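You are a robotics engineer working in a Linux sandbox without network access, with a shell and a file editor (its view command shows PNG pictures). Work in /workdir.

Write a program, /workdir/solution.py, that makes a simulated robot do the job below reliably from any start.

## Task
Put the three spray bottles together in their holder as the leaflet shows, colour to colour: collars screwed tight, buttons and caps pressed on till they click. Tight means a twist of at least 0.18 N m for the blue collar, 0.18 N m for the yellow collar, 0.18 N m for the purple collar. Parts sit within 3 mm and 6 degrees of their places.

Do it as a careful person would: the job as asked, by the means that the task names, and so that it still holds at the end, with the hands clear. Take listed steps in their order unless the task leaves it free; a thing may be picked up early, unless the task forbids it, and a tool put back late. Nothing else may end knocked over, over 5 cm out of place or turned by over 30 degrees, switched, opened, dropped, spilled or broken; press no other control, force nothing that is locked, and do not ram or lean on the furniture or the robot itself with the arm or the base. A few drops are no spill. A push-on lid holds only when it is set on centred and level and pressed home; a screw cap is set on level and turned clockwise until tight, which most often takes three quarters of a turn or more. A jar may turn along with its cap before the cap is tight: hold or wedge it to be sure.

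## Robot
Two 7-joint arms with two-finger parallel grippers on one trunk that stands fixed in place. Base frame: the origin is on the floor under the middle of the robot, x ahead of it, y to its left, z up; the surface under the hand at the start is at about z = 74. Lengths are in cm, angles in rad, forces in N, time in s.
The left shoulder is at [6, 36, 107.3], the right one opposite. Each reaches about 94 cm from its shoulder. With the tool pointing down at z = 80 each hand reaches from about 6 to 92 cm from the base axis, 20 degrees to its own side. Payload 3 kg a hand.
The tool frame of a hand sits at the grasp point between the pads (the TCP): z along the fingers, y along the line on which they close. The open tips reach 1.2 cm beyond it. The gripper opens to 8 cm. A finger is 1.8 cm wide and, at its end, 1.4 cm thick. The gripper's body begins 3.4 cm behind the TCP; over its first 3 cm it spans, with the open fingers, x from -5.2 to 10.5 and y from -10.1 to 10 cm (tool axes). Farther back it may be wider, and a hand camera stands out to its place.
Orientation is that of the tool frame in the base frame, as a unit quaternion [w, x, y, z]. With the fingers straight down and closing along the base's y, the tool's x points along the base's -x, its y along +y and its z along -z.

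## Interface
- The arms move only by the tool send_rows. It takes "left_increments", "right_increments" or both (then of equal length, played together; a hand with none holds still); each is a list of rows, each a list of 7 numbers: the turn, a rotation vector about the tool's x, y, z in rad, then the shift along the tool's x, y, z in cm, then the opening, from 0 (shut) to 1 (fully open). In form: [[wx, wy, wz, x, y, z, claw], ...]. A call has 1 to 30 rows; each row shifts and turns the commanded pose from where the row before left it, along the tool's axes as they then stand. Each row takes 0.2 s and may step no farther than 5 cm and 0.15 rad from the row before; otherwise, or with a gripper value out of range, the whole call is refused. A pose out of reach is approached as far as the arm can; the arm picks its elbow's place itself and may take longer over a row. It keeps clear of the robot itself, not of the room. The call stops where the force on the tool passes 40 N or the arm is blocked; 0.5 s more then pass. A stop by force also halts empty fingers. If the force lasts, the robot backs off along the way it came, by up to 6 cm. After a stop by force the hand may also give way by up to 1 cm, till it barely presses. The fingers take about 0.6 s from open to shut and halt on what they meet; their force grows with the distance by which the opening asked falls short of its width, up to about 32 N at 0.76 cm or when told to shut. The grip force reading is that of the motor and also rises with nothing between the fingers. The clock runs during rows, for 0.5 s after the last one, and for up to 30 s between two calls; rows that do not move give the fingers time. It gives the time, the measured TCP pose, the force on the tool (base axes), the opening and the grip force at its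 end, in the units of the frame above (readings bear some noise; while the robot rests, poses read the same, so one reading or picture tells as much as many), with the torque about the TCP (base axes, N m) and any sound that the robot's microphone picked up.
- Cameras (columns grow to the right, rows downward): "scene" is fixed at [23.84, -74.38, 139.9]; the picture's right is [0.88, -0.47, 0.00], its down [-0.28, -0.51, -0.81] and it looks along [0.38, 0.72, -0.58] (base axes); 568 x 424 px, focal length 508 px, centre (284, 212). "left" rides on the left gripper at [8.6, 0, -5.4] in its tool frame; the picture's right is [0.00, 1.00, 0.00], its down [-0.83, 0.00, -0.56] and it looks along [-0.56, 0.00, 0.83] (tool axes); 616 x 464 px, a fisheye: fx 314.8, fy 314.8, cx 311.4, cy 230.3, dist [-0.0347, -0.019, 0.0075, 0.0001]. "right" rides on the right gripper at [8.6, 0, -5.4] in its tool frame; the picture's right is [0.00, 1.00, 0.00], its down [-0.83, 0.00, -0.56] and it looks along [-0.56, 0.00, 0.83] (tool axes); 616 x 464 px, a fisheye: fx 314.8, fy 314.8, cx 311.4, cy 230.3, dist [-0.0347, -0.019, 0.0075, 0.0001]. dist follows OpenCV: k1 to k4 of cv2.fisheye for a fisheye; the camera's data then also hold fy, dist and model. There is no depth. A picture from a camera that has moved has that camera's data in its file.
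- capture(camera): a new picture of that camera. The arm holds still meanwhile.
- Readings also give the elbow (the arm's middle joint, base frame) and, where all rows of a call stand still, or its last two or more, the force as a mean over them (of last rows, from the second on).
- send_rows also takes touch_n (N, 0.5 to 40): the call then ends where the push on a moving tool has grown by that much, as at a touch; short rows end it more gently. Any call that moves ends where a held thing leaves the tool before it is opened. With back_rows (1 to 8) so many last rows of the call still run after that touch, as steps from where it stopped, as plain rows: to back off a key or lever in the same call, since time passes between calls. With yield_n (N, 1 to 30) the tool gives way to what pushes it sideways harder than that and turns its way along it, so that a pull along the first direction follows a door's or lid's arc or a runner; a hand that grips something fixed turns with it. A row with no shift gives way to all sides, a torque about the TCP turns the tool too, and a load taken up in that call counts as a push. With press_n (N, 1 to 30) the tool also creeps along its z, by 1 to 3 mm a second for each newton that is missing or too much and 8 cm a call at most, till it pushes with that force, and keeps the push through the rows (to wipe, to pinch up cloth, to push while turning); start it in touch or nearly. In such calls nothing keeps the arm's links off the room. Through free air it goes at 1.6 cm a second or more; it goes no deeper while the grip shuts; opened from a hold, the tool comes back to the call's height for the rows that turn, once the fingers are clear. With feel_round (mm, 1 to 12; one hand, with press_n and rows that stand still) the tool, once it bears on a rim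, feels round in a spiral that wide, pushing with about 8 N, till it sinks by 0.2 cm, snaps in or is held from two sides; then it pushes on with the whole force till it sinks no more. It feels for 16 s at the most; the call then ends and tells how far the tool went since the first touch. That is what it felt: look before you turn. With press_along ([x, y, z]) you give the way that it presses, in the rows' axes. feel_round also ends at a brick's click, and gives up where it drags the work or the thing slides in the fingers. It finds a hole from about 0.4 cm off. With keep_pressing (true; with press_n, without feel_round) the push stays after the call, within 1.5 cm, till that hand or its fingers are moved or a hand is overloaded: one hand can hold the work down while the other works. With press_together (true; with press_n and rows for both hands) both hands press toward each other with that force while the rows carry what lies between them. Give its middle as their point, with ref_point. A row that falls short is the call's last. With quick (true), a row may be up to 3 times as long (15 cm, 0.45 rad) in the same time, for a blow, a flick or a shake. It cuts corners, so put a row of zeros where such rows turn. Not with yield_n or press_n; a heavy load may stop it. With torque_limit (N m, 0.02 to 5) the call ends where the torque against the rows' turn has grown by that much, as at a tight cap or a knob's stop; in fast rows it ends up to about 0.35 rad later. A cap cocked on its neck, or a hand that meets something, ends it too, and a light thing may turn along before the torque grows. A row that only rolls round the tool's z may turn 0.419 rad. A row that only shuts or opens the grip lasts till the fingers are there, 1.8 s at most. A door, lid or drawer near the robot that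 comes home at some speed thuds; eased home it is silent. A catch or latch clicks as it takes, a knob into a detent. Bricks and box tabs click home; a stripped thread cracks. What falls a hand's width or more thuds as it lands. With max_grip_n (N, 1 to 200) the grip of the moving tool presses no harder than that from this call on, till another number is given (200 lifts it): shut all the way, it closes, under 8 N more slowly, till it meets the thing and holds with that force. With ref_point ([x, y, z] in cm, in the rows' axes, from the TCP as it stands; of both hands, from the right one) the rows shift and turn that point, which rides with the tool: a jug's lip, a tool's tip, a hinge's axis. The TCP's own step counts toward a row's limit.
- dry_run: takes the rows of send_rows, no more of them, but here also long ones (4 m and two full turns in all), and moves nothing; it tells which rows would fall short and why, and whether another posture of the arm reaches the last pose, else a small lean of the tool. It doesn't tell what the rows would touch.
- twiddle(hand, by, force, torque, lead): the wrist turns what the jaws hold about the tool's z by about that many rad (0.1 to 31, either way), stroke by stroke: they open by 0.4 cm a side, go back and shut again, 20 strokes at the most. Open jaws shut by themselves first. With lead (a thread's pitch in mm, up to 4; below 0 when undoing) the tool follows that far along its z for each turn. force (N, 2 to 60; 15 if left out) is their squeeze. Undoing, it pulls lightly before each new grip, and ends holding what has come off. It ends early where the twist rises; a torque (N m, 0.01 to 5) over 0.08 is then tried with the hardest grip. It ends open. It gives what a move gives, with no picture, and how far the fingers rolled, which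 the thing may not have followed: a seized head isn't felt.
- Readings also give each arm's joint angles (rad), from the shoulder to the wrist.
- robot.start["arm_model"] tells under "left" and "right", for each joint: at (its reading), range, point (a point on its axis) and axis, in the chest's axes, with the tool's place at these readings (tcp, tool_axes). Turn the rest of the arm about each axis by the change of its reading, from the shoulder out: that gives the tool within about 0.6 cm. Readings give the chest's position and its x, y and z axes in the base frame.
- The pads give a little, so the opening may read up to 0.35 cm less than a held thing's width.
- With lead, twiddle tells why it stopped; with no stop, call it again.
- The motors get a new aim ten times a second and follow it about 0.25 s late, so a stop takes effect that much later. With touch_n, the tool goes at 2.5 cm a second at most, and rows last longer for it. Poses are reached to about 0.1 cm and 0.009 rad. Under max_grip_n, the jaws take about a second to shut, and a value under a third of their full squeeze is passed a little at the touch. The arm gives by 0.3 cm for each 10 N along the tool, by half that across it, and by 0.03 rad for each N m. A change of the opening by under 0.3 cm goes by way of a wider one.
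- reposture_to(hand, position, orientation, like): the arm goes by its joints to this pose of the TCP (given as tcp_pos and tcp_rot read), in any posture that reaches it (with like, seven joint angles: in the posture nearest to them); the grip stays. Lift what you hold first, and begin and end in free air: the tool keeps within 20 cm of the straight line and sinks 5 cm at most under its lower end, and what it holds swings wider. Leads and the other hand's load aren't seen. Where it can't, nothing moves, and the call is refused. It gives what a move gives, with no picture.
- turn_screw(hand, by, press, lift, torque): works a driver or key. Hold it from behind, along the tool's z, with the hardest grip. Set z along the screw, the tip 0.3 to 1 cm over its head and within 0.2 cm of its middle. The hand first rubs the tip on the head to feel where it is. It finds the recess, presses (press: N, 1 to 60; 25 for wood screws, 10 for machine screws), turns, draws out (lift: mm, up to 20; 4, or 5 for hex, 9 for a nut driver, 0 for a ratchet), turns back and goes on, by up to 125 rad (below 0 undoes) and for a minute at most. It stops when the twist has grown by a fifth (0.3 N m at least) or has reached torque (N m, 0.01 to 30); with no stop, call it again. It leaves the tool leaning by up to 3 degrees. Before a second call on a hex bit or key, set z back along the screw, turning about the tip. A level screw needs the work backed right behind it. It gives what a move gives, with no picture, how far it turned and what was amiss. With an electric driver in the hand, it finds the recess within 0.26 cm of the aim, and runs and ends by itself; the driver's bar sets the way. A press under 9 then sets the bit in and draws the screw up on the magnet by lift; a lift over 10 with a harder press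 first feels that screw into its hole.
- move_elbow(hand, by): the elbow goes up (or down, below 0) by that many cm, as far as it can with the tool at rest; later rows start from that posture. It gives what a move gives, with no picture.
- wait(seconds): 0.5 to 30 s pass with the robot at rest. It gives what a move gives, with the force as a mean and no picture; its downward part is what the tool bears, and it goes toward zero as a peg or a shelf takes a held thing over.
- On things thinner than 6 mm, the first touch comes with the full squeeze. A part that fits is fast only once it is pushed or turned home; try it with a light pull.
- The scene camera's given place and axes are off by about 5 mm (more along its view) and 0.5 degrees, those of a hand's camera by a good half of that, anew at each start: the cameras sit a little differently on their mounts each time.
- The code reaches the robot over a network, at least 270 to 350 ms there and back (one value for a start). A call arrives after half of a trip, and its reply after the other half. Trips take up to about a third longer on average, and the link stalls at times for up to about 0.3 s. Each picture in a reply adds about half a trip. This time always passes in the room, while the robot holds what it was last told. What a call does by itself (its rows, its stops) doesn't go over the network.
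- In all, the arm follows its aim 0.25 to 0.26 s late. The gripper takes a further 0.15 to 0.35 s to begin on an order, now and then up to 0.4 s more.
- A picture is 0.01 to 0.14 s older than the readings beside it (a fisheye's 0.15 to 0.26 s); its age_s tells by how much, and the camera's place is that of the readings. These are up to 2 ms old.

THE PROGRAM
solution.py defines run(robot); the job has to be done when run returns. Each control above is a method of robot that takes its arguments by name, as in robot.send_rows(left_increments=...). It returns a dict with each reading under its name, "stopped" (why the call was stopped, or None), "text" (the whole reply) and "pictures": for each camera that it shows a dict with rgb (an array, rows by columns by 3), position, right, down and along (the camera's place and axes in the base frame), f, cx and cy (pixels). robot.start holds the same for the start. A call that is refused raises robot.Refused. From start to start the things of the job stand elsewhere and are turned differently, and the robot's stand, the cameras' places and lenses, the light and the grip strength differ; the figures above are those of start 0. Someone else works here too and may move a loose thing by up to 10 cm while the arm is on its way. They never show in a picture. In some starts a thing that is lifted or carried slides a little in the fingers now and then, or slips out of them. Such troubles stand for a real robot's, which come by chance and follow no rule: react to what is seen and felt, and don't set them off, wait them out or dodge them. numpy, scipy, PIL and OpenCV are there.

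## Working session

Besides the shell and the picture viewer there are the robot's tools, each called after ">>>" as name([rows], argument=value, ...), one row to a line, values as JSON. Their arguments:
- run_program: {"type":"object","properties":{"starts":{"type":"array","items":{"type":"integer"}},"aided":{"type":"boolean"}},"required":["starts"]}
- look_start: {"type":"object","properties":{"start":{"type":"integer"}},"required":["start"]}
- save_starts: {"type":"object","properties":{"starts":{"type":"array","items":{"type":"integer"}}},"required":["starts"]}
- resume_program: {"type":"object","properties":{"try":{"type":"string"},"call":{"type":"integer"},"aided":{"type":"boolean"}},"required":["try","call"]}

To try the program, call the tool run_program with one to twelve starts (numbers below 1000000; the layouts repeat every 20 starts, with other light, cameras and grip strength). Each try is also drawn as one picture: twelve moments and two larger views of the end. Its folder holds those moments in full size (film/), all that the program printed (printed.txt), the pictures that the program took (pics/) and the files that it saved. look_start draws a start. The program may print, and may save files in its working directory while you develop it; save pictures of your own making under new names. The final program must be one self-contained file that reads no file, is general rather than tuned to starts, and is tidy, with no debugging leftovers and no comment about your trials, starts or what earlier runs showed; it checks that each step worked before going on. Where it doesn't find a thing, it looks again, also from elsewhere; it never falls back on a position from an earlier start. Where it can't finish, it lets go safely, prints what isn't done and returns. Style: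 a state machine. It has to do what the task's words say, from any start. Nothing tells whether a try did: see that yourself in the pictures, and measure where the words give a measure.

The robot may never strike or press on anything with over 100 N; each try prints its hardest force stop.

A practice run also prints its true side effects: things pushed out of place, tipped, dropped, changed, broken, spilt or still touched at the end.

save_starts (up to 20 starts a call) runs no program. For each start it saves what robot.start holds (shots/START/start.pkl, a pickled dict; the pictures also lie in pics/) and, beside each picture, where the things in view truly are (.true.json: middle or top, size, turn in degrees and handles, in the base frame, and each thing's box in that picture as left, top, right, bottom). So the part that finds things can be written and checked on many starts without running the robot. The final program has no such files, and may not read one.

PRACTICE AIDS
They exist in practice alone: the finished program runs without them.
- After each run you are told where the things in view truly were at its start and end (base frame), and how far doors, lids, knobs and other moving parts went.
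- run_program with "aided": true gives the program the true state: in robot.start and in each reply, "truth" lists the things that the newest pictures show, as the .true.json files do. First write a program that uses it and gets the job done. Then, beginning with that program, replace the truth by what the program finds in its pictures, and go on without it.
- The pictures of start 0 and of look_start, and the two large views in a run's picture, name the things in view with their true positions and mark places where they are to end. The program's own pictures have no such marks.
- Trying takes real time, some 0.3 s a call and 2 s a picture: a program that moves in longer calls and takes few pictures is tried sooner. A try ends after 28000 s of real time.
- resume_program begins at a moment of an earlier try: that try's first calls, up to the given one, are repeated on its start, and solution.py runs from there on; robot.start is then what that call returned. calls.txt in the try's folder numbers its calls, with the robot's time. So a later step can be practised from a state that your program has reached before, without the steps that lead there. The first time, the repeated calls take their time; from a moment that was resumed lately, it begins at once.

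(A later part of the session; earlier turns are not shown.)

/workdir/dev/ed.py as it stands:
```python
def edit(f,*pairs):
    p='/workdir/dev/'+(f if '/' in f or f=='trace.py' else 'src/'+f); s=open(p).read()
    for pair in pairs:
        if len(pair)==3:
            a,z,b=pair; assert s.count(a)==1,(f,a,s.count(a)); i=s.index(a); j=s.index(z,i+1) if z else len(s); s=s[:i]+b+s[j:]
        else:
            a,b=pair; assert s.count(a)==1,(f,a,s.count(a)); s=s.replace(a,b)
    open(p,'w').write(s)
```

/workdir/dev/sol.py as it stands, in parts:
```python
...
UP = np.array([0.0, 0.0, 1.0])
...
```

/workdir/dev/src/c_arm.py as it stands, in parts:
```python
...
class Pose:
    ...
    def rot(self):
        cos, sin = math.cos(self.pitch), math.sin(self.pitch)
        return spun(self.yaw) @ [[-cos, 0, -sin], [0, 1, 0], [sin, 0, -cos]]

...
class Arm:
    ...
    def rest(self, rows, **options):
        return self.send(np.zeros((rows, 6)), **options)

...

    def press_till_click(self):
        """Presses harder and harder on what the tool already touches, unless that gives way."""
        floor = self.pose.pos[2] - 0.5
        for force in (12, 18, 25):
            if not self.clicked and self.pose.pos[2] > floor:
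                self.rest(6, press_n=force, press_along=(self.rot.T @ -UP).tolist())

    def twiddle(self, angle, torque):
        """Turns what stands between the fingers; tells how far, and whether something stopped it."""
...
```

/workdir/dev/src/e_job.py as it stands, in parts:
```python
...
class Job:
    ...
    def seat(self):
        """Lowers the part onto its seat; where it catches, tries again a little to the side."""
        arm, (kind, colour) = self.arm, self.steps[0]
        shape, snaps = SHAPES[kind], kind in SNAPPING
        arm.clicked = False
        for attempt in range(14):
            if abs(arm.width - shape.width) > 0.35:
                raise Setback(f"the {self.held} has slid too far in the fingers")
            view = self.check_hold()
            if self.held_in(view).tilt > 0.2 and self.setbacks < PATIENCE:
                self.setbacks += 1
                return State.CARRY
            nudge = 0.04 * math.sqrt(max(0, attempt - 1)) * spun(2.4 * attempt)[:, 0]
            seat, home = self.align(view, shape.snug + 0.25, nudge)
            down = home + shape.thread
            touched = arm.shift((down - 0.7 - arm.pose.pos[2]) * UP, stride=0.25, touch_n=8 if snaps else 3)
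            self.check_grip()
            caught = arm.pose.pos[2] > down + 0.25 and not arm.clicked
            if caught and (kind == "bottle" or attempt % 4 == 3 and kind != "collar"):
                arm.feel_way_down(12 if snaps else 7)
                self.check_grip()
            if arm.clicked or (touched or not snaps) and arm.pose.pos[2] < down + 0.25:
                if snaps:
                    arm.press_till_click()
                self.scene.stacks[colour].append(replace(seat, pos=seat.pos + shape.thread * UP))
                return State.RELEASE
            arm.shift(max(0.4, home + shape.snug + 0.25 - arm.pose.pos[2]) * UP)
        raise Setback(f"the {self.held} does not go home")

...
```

```bash
cd /workdir/dev; cat > /tmp/e3.py <<'EOF'
import sys; sys.path.insert(0,'/workdir/dev')
from ed import edit
edit('c_arm.py',
('''    def press_till_click(self):''','''    def press(self, force):
        self.rest(6, press_n=force, press_along=(self.rot.T @ -UP).tolist())

    def press_till_click(self):'''),
('''                self.rest(6, press_n=force, press_along=(self.rot.T @ -UP).tolist())

    def twiddle''','''                self.press(force)

    def twiddle'''))
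edit('e_job.py',
('''                    arm.press_till_click()
''','''                    arm.press_till_click()
                if arm.clicked or kind == "bottle":
                    arm.press(6)    # the bottle must stand on the pocket's floor when it is let go
'''))
EOF
python /tmp/e3.py; ./build.sh trace
```

```text
(no output)
```

>>> run_program(starts=[236,200,201,202,204,205,206,208,209,210], aided=true)

```text
start 236: the program ran to its end; ended at 1081 s after 419 calls; force stops 0; side effects: none; picture: runs/034_start236/film.png
truly, at the start (base frame, cm): blue bottle middle [39.1, 35.8, 78.6], turned 2.0 degrees; spray pump middle [41.8, -21.2, 80.9], turned -60.0 degrees; yellow bottle middle [47.0, 30.6, 78.6], turned 49.0 degrees; spray pump middle [44.5, -25.9, 80.9], turned -60.0 degrees; purple bottle middle [32.7, 23.5, 78.6], turned 106.0 degrees; spray pump middle [47.3, -30.7, 80.9], turned -60.0 degrees; blue collar middle [33.0, 13.4, 75.1], turned -89.0 degrees; spray button middle [39.0, -4.9, 74.7], turned 30.0 degrees; blue cap middle [64.3, -36.1, 75.8], turned -4.0 degrees; yellow collar middle [35.1, 43.7, 75.1], turned 71.0 degrees; spray button middle [37.7, 14.1, 74.7], turned -3.0 degrees; yellow cap middle [72.1, -18.2, 75.8], turned -150.0 degrees; purple collar middle [51.9, 45.1, 75.1], turned 79.0 degrees; spray button middle [33.0, 7.1, 74.7], turned 36.0 degrees; purple cap middle [58.6, -21.1, 75.8], turned 81.0 degrees; spray leaflet middle [69.7, 14.2, 87.3], turned -101.0 degrees
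truly, at the end (base frame, cm): blue bottle middle [43.9, 11.4, 79.4], turned 0.0 degrees; spray pump middle [43.9, 11.5, 81.2], turned -36.0 degrees; yellow bottle middle [43.9, 2.9, 79.4], turned -1.0 degrees; spray pump middle [43.8, 3.0, 81.2], turned -38.0 degrees; purple bottle middle [43.8, -5.5, 79.4], turned 90.0 degrees; spray pump middle [43.8, -5.5, 81.2], turned -41.0 degrees; blue collar middle [43.9, 11.4, 83.9], turned -70.0 degrees; spray button middle [43.9, 11.5, 86.6], turned 136.0 degrees; blue cap middle [43.9, 11.4, 86.4], turned 123.0 degrees; yellow collar middle [43.9, 3.0, 83.9], turned -2.0 degrees; spray button middle [43.8, -5.5, 86.6], turned -150.0 degrees; yellow cap middle [43.9, 3.0, 86.4], turned -138.0 degrees; purple collar middle [43.8, -5.5, 83.9], turned 17.0 degrees; spray button middle [43.8, 3.0, 86.6], turned 39.0 degrees; purple cap middle [43.8, -5.5, 86.4], turned 73.0 degrees; blue sock peg middle [51.4, 64.1, 78.8], turned -90.0 degrees
grasp: the button was not between the fingers
all three bottles are put together

start 200: the program ran to its end; ended at 955 s after 380 calls; force stops 0; side effects: none; picture: runs/034_start200/film.png
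truly, at the start (base frame, cm): blue bottle middle [52.2, 20.0, 78.6], turned 66.0 degrees; spray pump middle [71.9, -32.8, 80.9], turned -73.0 degrees; yellow bottle middle [58.5, 29.8, 78.6], turned 132.0 degrees; spray pump middle [73.6, -38.1, 80.9], turned -73.0 degrees; purple bottle middle [43.8, 25.2, 78.6], turned 65.0 degrees; spray pump middle [75.2, -43.3, 80.9], turned -73.0 degrees; blue collar middle [70.6, -2.6, 75.1], turned 99.0 degrees; spray button middle [64.0, -32.3, 74.7], turned 20.0 degrees; blue cap middle [50.4, -30.2, 75.8], turned -54.0 degrees; yellow collar middle [64.8, 4.2, 75.1], turned -8.0 degrees; spray button middle [63.1, -27.4, 74.7], turned -64.0 degrees; yellow cap middle [67.8, -12.7, 75.8], turned 120.0 degrees; purple collar middle [43.1, 3.7, 75.1], turned 144.0 degrees; spray button middle [43.8, -11.8, 74.7], turned 168.0 degrees; purple cap middle [78.6, -22.7, 75.8], turned -3.0 degrees; pump stand middle [73.6, -38.1, 78.8], turned -73.0 degrees
truly, at the end (base frame, cm): blue bottle middle [58.8, 1.5, 79.4], turned -1.0 degrees; spray pump middle [58.8, -7.0, 81.2], turned -48.0 degrees; yellow bottle middle [58.8, -7.0, 79.4], turned 89.0 degrees; spray pump middle [58.8, 1.6, 81.2], turned -54.0 degrees; purple bottle middle [58.8, -15.5, 79.4], turned -1.0 degrees; blue collar middle [58.8, 1.5, 83.9], turned -51.0 degrees; blue cap middle [58.8, 1.5, 86.4], turned -31.0 degrees; yellow collar middle [58.8, -7.0, 83.9], turned 112.0 degrees; yellow cap middle [58.8, -7.0, 86.4], turned 7.0 degrees; purple collar middle [58.8, -15.5, 83.9], turned -139.0 degrees; spray button middle [58.8, 1.6, 86.6], turned -102.0 degrees; purple cap middle [58.8, -15.5, 86.4], turned 14.0 degrees; dryer arm middle [43.1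, 60.5, 75.9], turned -90.0 degrees; dryer arm middle [47.9, 60.5, 75.9], turned -90.0 degrees; dryer arm middle [52.7, 60.5, 75.9], turned -90.0 degrees; arm rest middle [50.3, 60.0, 75.2], turned -90.0 degrees
all three bottles are put together

start 201: the program ran to its end; ended at 1010 s after 392 calls; force stops 0; side effects: none; picture: runs/034_start201/film.png
truly, at the start (base frame, cm): blue bottle middle [55.6, -8.8, 78.6], turned 0.0 degrees; spray pump middle [41.7, -34.7, 80.9], turned -72.0 degrees; yellow bottle middle [36.7, 4.8, 78.6], turned -111.0 degrees; spray pump middle [43.5, -39.9, 80.9], turned -72.0 degrees; purple bottle middle [49.2, 19.4, 78.6], turned -157.0 degrees; spray pump middle [45.2, -45.2, 80.9], turned -72.0 degrees; blue collar middle [56.2, 4.5, 75.1], turned 23.0 degrees; spray button middle [60.1, -35.5, 74.7], turned 35.0 degrees; blue cap middle [29.7, -31.0, 75.8], turned -148.0 degrees; yellow collar middle [37.5, 35.7, 75.1], turned -18.0 degrees; spray button middle [32.1, -24.8, 74.7], turned 11.0 degrees; yellow cap middle [31.4, -15.1, 75.8], turned -158.0 degrees; purple collar middle [41.0, 22.1, 75.1], turned 137.0 degrees; spray button middle [52.9, -23.5, 74.7], turned -12.0 degrees; purple cap middle [27.5, 1.0, 75.8], turned 120.0 degrees; spray leaflet middle [73.4, -10.6, 87.3], turned -86.0 degrees
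truly, at the end (base frame, cm): blue bottle middle [43.8, 1.5, 79.4], turned -90.0 degrees; spray pump middle [43.8, -7.0, 81.2], turned -46.0 degrees; yellow bottle middle [43.8, -6.9, 79.4], turned 0.0 degrees; spray pump middle [43.8, -15.5, 81.2], turned -38.0 degrees; purple bottle middle [43.8, -15.5, 79.4], turned 179.0 degrees; blue collar middle [43.8, 1.5, 83.9], turned 87.0 degrees; blue cap middle [43.8, 1.5, 86.4], turned -122.0 degrees; yellow collar middle [43.8, -6.9, 83.9], turned -77.0 degrees; spray button middle [43.8, -15.5, 86.6], turned -22.0 degrees; yellow cap middle [43.8, -6.9, 86.4], turned -158.0 degrees; purple collar middle [43.8, -15.5, 83.9], turned 91.0 degrees; spray button middle [43.7, 1.6, 86.6], turned 35.0 degrees; purple cap middle [43.8, -15.5, 86.4], turned 7.0 degrees; pump stand middle [43.4, -39.8, 78.8], turned -72.0 degrees
grasp: the button was not between the fingers
all three bottles are put together

start 202: the program ran to its end; ended at 939 s after 366 calls; force stops 0; side effects: none; picture: runs/034_start202/film.png
truly, at the start (base frame, cm): blue bottle middle [56.2, -7.6, 78.6], turned -38.0 degrees; spray pump middle [49.6, -30.7, 80.9], turned -85.0 degrees; yellow bottle middle [53.0, 22.0, 78.6], turned -30.0 degrees; spray pump middle [50.1, -36.2, 80.9], turned -85.0 degrees; purple bottle middle [44.2, 37.8, 78.6], turned -112.0 degrees; spray pump middle [50.5, -41.7, 80.9], turned -85.0 degrees; blue collar middle [53.1, 4.5, 75.1], turned 175.0 degrees; spray button middle [37.3, -24.8, 74.7], turned 58.0 degrees; blue cap middle [37.0, -16.6, 75.8], turned -148.0 degrees; yellow collar middle [30.0, 5.3, 75.1], turned -20.0 degrees; spray button middle [30.8, -33.6, 74.7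], turned -126.0 degrees; yellow cap middle [34.4, -39.9, 75.8], turned 168.0 degrees; purple collar middle [64.6, 20.9, 75.1], turned 128.0 degrees; spray button middle [53.2, -21.2, 74.7], turned -123.0 degrees; purple cap middle [35.1, -7.0, 75.8], turned 90.0 degrees; pump stand middle [50.1, -36.2, 78.8], turned -85.0 degrees
truly, at the end (base frame, cm): blue bottle middle [43.8, 1.5, 79.4], turned -2.0 degrees; yellow bottle middle [43.9, -7.1, 79.4], turned 0.0 degrees; spray pump middle [43.8, -7.1, 81.2], turned -57.0 degrees; purple bottle middle [43.8, -15.5, 79.4], turned 179.0 degrees; spray pump middle [43.8, -15.6, 81.2], turned -48.0 degrees; blue collar middle [43.8, 1.5, 83.9], turned -120.0 degrees; spray button middle [43.8, -7.1, 86.6], turned 60.0 degrees; blue cap middle [43.8, 1.5, 86.4], turned 167.0 degrees; yellow collar middle [43.9, -7.1, 83.9], turned -123.0 degrees; spray button middle [43.8, -15.6, 86.6], turned -130.0 degrees; yellow cap middle [43.9, -7.1, 86.4], turned -152.0 degrees; purple collar middle [43.8, -15.5, 83.9], turned 92.0 degrees; purple cap middle [43.8, -15.5, 86.4], turned 135.0 degrees; peg stand middle [53.8, 61.0, 77.4], turned -90.0 degrees; pump stand middle [50.0, -36.3, 78.8], turned -86.0 degrees
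all three bottles are put together

start 204: the program ran to its end; ended at 988 s after 375 calls; force stops 0; side effects: none; picture: runs/034_start204/film.png
truly, at the start (base frame, cm): blue bottle middle [55.8, 20.2, 78.6], turned -17.0 degrees; spray pump middle [70.0, -37.1, 80.9], turned -89.0 degrees; yellow bottle middle [60.0, 7.0, 78.6], turned -109.0 degrees; spray pump middle [70.1, -42.6, 80.9], turned -89.0 degrees; purple bottle middle [42.8, 28.5, 78.6], turned 20.0 degrees; spray pump middle [70.1, -48.1, 80.9], turned -89.0 degrees; blue collar middle [37.5, 15.2, 75.1], turned 61.0 degrees; spray button middle [60.9, -7.0, 74.7], turned 105.0 degrees; blue cap middle [41.8, -27.1, 75.8], turned 41.0 degrees; yellow collar middle [65.6, 33.4, 75.1], turned -139.0 degrees; spray button middle [36.5, -26.7, 74.7], turned -18.0 degrees; yellow cap middle [50.0, -41.9, 75.8], turned 0.0 degrees; purple collar middle [71.5, -2.8, 75.1], turned 30.0 degrees; spray button middle [38.5, -9.9, 74.7], turned 89.0 degrees; purple cap middle [50.6, -50.1, 75.8], turned 128.0 degrees; blue sock peg middle [61.4, 49.1, 78.8], turned -90.0 degrees
truly, at the end (base frame, cm): blue bottle middle [53.9, -3.5, 79.4], turned 0.0 degrees; spray pump middle [53.9, -12.0, 81.2], turned -60.0 degrees; yellow bottle middle [53.8, -12.0, 79.4], turned -91.0 degrees; spray pump middle [53.9, -3.4, 81.2], turned -57.0 degrees; purple bottle middle [53.8, -20.5, 79.4], turned -92.0 degrees; spray pump middle [53.8, -20.5, 81.2], turned -70.0 degrees; blue collar middle [53.9, -3.5, 83.9], turned -53.0 degrees; spray button middle [53.8, -20.5, 86.6], turned 105.0 degrees; blue cap middle [53.9, -3.5, 86.4], turned 52.0 degrees; yellow collar middle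 [53.8, -12.0, 83.9], turned 165.0 degrees; spray button middle [53.9, -12.0, 86.6], turned -153.0 degrees; yellow cap middle [53.8, -12.0, 86.4], turned 33.0 degrees; purple collar middle [53.8, -20.5, 83.9], turned 12.0 degrees; spray button middle [53.9, -3.4, 86.6], turned -10.0 degrees; purple cap middle [53.8, -20.5, 86.4], turned -142.0 degrees; peg stand middle [63.8, 56.0, 77.4], turned -90.0 degrees
all three bottles are put together

start 205: the program ran to its end; ended at 1058 s after 434 calls; force stops 0; side effects: none; picture: runs/034_start205/film.png
truly, at the start (base frame, cm): blue bottle middle [35.4, -2.4, 78.6], turned -90.0 degrees; spray pump middle [48.2, -36.4, 80.9], turned -56.0 degrees; yellow bottle middle [42.1, -17.8, 78.6], turned 116.0 degrees; spray pump middle [51.2, -40.9, 80.9], turned -56.0 degrees; purple bottle middle [52.2, 17.6, 78.6], turned -138.0 degrees; spray pump middle [54.3, -45.5, 80.9], turned -56.0 degrees; blue collar middle [36.0, 11.0, 75.1], turned -68.0 degrees; spray button middle [66.0, -17.4, 74.7], turned 29.0 degrees; blue cap middle [36.2, -16.3, 75.8], turned -84.0 degrees; yellow collar middle [53.4, 10.1, 75.1], turned 92.0 degrees; spray button middle [36.2, -25.1, 74.7], turned -39.0 degrees; yellow cap middle [32.1, -42.4, 75.8], turned 107.0 degrees; purple collar middle [44.0, 17.6, 75.1], turned 43.0 degrees; spray button middle [60.9, -16.3, 74.7], turned 3.0 degrees; purple cap middle [61.0, -10.5, 75.8], turned -107.0 degrees; pump stand middle [51.2, -40.9, 78.8], turned -56.0 degrees
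truly, at the end (base frame, cm): blue bottle middle [48.8, -3.5, 79.4], turned 179.0 degrees; spray pump middle [48.9, -11.9, 81.2], turned -24.0 degrees; yellow bottle middle [48.9, -11.9, 79.4], turned -180.0 degrees; purple bottle middle [48.8, -20.5, 79.4], turned -91.0 degrees; spray pump middle [48.9, -20.5, 81.2], turned -40.0 degrees; blue collar middle [48.8, -3.5, 83.9], turned -81.0 degrees; spray button middle [48.8, -3.5, 86.6], turned 43.0 degrees; blue cap middle [48.8, -3.5, 86.4], turned -84.0 degrees; yellow collar middle [48.9, -11.9, 83.9], turned 100.0 degrees; spray button middle [48.9, -20.5, 86.6], turned -49.0 degrees; yellow cap middle [48.9, -11.9, 86.4], turned 130.0 degrees; purple collar middle [48.8, -20.5, 83.9], turned 8.0 degrees; spray button middle [48.9, -11.9, 86.6], turned 3.0 degrees; purple cap middle [48.8, -20.5, 86.4], turned -107.0 degrees; pump stand middle [51.2, -40.8, 78.8], turned -56.0 degrees; dryer arm middle [33.1, 55.4, 75.9], turned -90.0 degrees
seat: the purple bottle has slid too far in the fingers
approach: the yellow collar is not where it was seen
grasp: the button was not between the fingers
all three bottles are put together

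start 206: the program ran to its end; ended at 1528 s after 561 calls; force stops 0; side effects: none; picture: runs/034_start206/film.png
truly, at the start (base frame, cm): blue bottle middle [63.4, 25.9, 78.6], turned 50.0 degrees; spray pump middle [54.6, -39.0, 80.9], turned -87.0 degrees; yellow bottle middle [64.0, -20.9, 78.6], turned 110.0 degrees; spray pump middle [54.9, -44.5, 80.9], turned -87.0 degrees; purple bottle middle [39.8, 19.1, 78.6], turned -17.0 degrees; spray pump middle [55.2, -50.0, 80.9], turned -87.0 degrees; blue collar middle [64.0, -7.5, 75.1], turned -112.0 degrees; spray button middle [47.8, -12.7, 74.7], turned 177.0 degrees; blue cap middle [45.7, -43.3, 75.8], turned 171.0 degrees; yellow collar middle [41.3, -3.1, 75.1], turned -65.0 degrees; spray button middle [59.3, -10.2, 74.7], turned 86.0 degrees; yellow cap middle [42.9, -25.4, 75.8], turned -77.0 degrees; purple collar middle [38.3, -11.0, 75.1], turned 166.0 degrees; spray button middle [60.4, -30.6, 74.7], turned -72.0 degrees; purple cap middle [62.8, -35.4, 75.8], turned 166.0 degrees; pump stand middle [54.9, -44.5, 78.8], turned -87.0 degrees
truly, at the end (base frame, cm): blue bottle middle [53.8, -3.5, 79.4], turned -2.0 degrees; spray pump middle [53.8, -3.5, 81.2], turned -58.0 degrees; yellow bottle middle [53.9, -12.1, 79.4], turned 180.0 degrees; spray pump middle [53.8, -12.1, 81.2], turned -59.0 degrees; purple bottle middle [53.8, -20.5, 79.4], turned -90.0 degrees; spray pump middle [53.7, -30.3, 75.4], turned -176.0 degrees; blue collar middle [53.8, -3.5, 83.9], turned 132.0 degrees; spray button middle [53.8, -12.1, 86.6], turned 122.0 degrees; blue cap middle [53.8, -3.5, 86.4], turned -148.0 degrees; yellow collar middle [53.9, -12.1, 83.9],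 turned -90.0 degrees; spray button middle [55.8, 11.1, 74.7], turned -23.0 degrees; yellow cap middle [53.9, -12.1, 86.4], turned -57.0 degrees; purple collar middle [38.3, -11.0, 75.1], turned 166.0 degrees; spray button middle [53.8, -3.5, 86.6], turned -119.0 degrees; purple cap middle [62.8, -35.4, 75.8], turned 166.0 degrees; pump stand middle [54.9, -44.5, 78.8], turned -87.0 degrees
carry: the pump has left the fingers
there is no room to grasp the pump
carry: the button has left the fingers
not done: pump of the purple bottle: none was found that could be grasped; collar of the purple bottle; button of the purple bottle; cap of the purple bottle

start 208: the program ran to its end; ended at 884 s after 347 calls; force stops 0; side effects: none; picture: runs/034_start208/film.png
truly, at the start (base frame, cm): blue bottle middle [59.3, -8.1, 78.6], turned 99.0 degrees; spray pump middle [52.5, -24.4, 80.9], turned -112.0 degrees; yellow bottle middle [60.0, 5.2, 78.6], turned 129.0 degrees; spray pump middle [50.4, -29.5, 80.9], turned -112.0 degrees; purple bottle middle [47.7, 25.9, 78.6], turned 10.0 degrees; spray pump middle [48.4, -34.6, 80.9], turned -112.0 degrees; blue collar middle [37.1, -4.6, 75.1], turned -63.0 degrees; spray button middle [37.4, -30.2, 74.7], turned -37.0 degrees; blue cap middle [39.2, -38.1, 75.8], turned -23.0 degrees; yellow collar middle [29.2, -5.1, 75.1], turned -166.0 degrees; spray button middle [57.9, -14.9, 74.7], turned -24.0 degrees; yellow cap middle [29.7, -39.4, 75.8], turned 123.0 degrees; purple collar middle [33.3, 5.2, 75.1], turned -110.0 degrees; spray button middle [38.5, -21.2, 74.7], turned -163.0 degrees; purple cap middle [38.9, -13.3, 75.8], turned -101.0 degrees; pump stand middle [50.4, -29.5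, 78.8], turned -112.0 degrees
truly, at the end (base frame, cm): blue bottle middle [48.8, 6.5, 79.4], turned 89.0 degrees; yellow bottle middle [48.8, -2.0, 79.4], turned 178.0 degrees; spray pump middle [48.8, -2.0, 81.2], turned -80.0 degrees; purple bottle middle [48.8, -10.5, 79.4], turned -91.0 degrees; spray pump middle [48.8, -10.5, 81.2], turned -85.0 degrees; blue collar middle [48.8, 6.5, 83.9], turned -65.0 degrees; spray button middle [48.8, -10.5, 86.6], turned 30.0 degrees; blue cap middle [48.8, 6.5, 86.4], turned -114.0 degrees; yellow collar middle [48.8, -2.0, 83.9], turned 54.0 degrees; spray button middle [48.8, 6.5, 86.6], turned -158.0 degrees; yellow cap middle [48.8, -2.0, 86.4], turned 135.0 degrees; purple collar middle [48.8, -10.5, 83.9], turned 157.0 degrees; spray button middle [48.8, -2.0, 86.6], turned -85.0 degrees; purple cap middle [48.8, -10.5, 86.4], turned -101.0 degrees; blue sock peg middle [56.4, 59.1, 78.8], turned -90.0 degrees; yellow sock peg middle [61.2, 59.1, 78.8], turned -90.0 degrees
all three bottles are put together

start 209: the program ran to its end; ended at 1890 s after 732 calls; force stops 0; side effects: none; picture: runs/034_start209/film.png
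truly, at the start (base frame, cm): blue bottle middle [56.4, 19.5, 78.6], turned 143.0 degrees; spray pump middle [52.6, -23.8, 80.9], turned -65.0 degrees; yellow bottle middle [36.9, 16.7, 78.6], turned 42.0 degrees; spray pump middle [54.9, -28.8, 80.9], turned -65.0 degrees; purple bottle middle [64.0, 32.3, 78.6], turned 170.0 degrees; spray pump middle [57.2, -33.8, 80.9], turned -65.0 degrees; blue collar middle [55.4, 46.7, 75.1], turned 14.0 degrees; spray button middle [34.4, 7.4, 74.7], turned -167.0 degrees; blue cap middle [40.3, -27.9, 75.8], turned -169.0 degrees; yellow collar middle [39.9, 27.4, 75.1], turned 0.0 degrees; spray button middle [28.3, 7.4, 74.7], turned -16.0 degrees; yellow cap middle [35.2, -6.8, 75.8], turned -118.0 degrees; purple collar middle [47.7, 26.2, 75.1], turned 26.0 degrees; spray button middle [28.3, -10.9, 74.7], turned -175.0 degrees; purple cap middle [33.5, -15.8, 75.8], turned -38.0 degrees; spray leaflet middle [76.7, 4.0, 87.3], turned -84.0 degrees
truly, at the end (base frame, cm): blue bottle middle [43.9, 11.5, 79.4], turned 180.0 degrees; spray pump middle [43.9, 11.5, 81.2], turned -36.0 degrees; yellow bottle middle [43.8, 3.1, 79.4], turned 0.0 degrees; spray pump middle [59.1, -13.9, 74.8], turned -48.0 degrees; purple bottle middle [43.7, -5.4, 79.4], turned 90.0 degrees; spray pump middle [43.8, 3.1, 81.2], turned -36.0 degrees; blue collar middle [43.9, 11.5, 83.9], turned -41.0 degrees; spray button middle [43.9, 11.5, 86.6], turned 171.0 degrees; blue cap middle [43.9, 11.5, 86.4], turned -127.0 degrees; yellow collar middle [43.8, 3.1, 83.9], turned -39.0 degrees; spray button middle [43.8, 3.1, 86.6], turned -91.0 degrees; yellow cap middle [43.8, 3.1, 86.4], turned -62.0 degrees; purple collar middle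 [47.7, 26.2, 75.1], turned 26.0 degrees; spray button middle [28.3, -10.9, 74.7], turned -175.0 degrees; purple cap middle [33.5, -15.8, 75.8], turned -38.0 degrees; blue sock peg middle [51.4, 64.1, 78.8], turned -90.0 degrees
carry: the pump has left the fingers
not done: pump of the purple bottle: too many setbacks; collar of the purple bottle; button of the purple bottle; cap of the purple bottle

start 210: the program ran to its end; ended at 1018 s after 395 calls; force stops 0; side effects: none; picture: runs/034_start210/film.png
truly, at the start (base frame, cm): blue bottle middle [57.7, 22.5, 78.6], turned 95.0 degrees; spray pump middle [57.6, -27.3, 80.9], turned -87.0 degrees; yellow bottle middle [66.3, 33.9, 78.6], turned 79.0 degrees; spray pump middle [57.9, -32.8, 80.9], turned -87.0 degrees; purple bottle middle [45.2, 47.4, 78.6], turned -13.0 degrees; spray pump middle [58.2, -38.3, 80.9], turned -87.0 degrees; blue collar middle [32.3, 9.6, 75.1], turned -7.0 degrees; spray button middle [34.8, -11.2, 74.7], turned 85.0 degrees; blue cap middle [43.5, -2.4, 75.8], turned -24.0 degrees; yellow collar middle [42.7, 23.2, 75.1], turned 105.0 degrees; spray button middle [60.2, -12.7, 74.7], turned -80.0 degrees; yellow cap middle [44.0, -19.4, 75.8], turned 112.0 degrees; purple collar middle [48.5, 34.9, 75.1], turned 162.0 degrees; spray button middle [56.8, -17.0, 74.7], turned -146.0 degrees; purple cap middle [67.1, -35.7, 75.8], turned -139.0 degrees; blue sock peg middle [56.4, 59.1, 78.8], turned -90.0 degrees
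truly, at the end (base frame, cm): blue bottle middle [48.8, 6.5, 79.4], turned 89.0 degrees; spray pump middle [48.9, 6.6, 81.2], turned -54.0 degrees; yellow bottle middle [48.9, -1.9, 79.4], turned 0.0 degrees; spray pump middle [48.9, -1.9, 81.2], turned -54.0 degrees; purple bottle middle [48.7, -10.5, 79.4], turned -90.0 degrees; spray pump middle [48.8, -10.5, 81.2], turned -57.0 degrees; blue collar middle [48.8, 6.5, 83.9], turned -122.0 degrees; blue cap middle [48.8, 6.5, 86.4], turned 151.0 degrees; yellow collar middle [48.9, -1.9, 83.9], turned 70.0 degrees; spray button middle [48.9, -1.9, 86.6], turned -153.0 degrees; yellow cap middle [48.9, -1.9, 86.4], turned 124.0 degrees; purple collar middle [48.7, -10.5, 83.9], turned 109.0 degrees; spray button middle [48.8, -10.5, 86.6], turned -145.0 degrees; purple cap middle [48.7, -10.5, 86.4], turned 83.0 degrees; blue sock peg middle [56.4, 59.1, 78.8], turned -90.0 degrees; blue sock peg middle [56.4, 63.7, 78.8], turned -90.0 degrees
all three bottles are put together
```

```bash
cd /workdir; ls; ls dev dev/src; wc -l dev/src/*; cat dev/tv.sh; cat dev/build.sh
```

```text
dev
pics
runs
shots
solution.py
start0
trace.txt
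dev:
askew.py
ba0.py
base.py
base2.py
build.sh
data.py
dims.py
drops.py
ed.py
exp.py
faults.py
fitb.py
fitr.py
layouts.pkl
lg.py
mont.py
near.py
scatter.py
scenes.py
sol.py
src
src_v1
src_v2
src_v3
src_v4
src_v5
synth.py
t_acc.py
t_askew.py
t_bad.py
t_fall.py
t_foreign.py
t_survey.py
trace.py
tv.sh
vis0.py
x1.py
yellow.py
yellow_b.py

dev/src:
a_geometry.py
b_vision.py
c_arm.py
d_plan.py
e_job.py
  358 dev/src/a_geometry.py
  591 dev/src/b_vision.py
  209 dev/src/c_arm.py
  382 dev/src/d_plan.py
  507 dev/src/e_job.py
 2047 total
#!/bin/bash
# key lines of a trace
grep -nE "INJECTED|^!!|fallen|hollow|fetching|parking|SLID|SLIP|stopped|MOVED|Traceback|Error" runs/$1/trace.txt | grep -vE "fetching.*pitch 0.0 home True" | sed -E "s/'size': \[[^]]*\], //; s/'(name|centre|yaw|tilt)': //g; s/, 'foot_top_z.*//; s/  +/ /g; s/ q35=[^ ]*//; s/; the commanded pose.*//" | cut -c1-${2:-190}
#!/bin/bash
# build.sh [tail]  -> solution.py
cd /workdir; cat dev/src/[a-z]_*.py > dev/sol.py; cp dev/sol.py solution.py
for t in "$@"; do cat dev/$t.py >> solution.py; done
```

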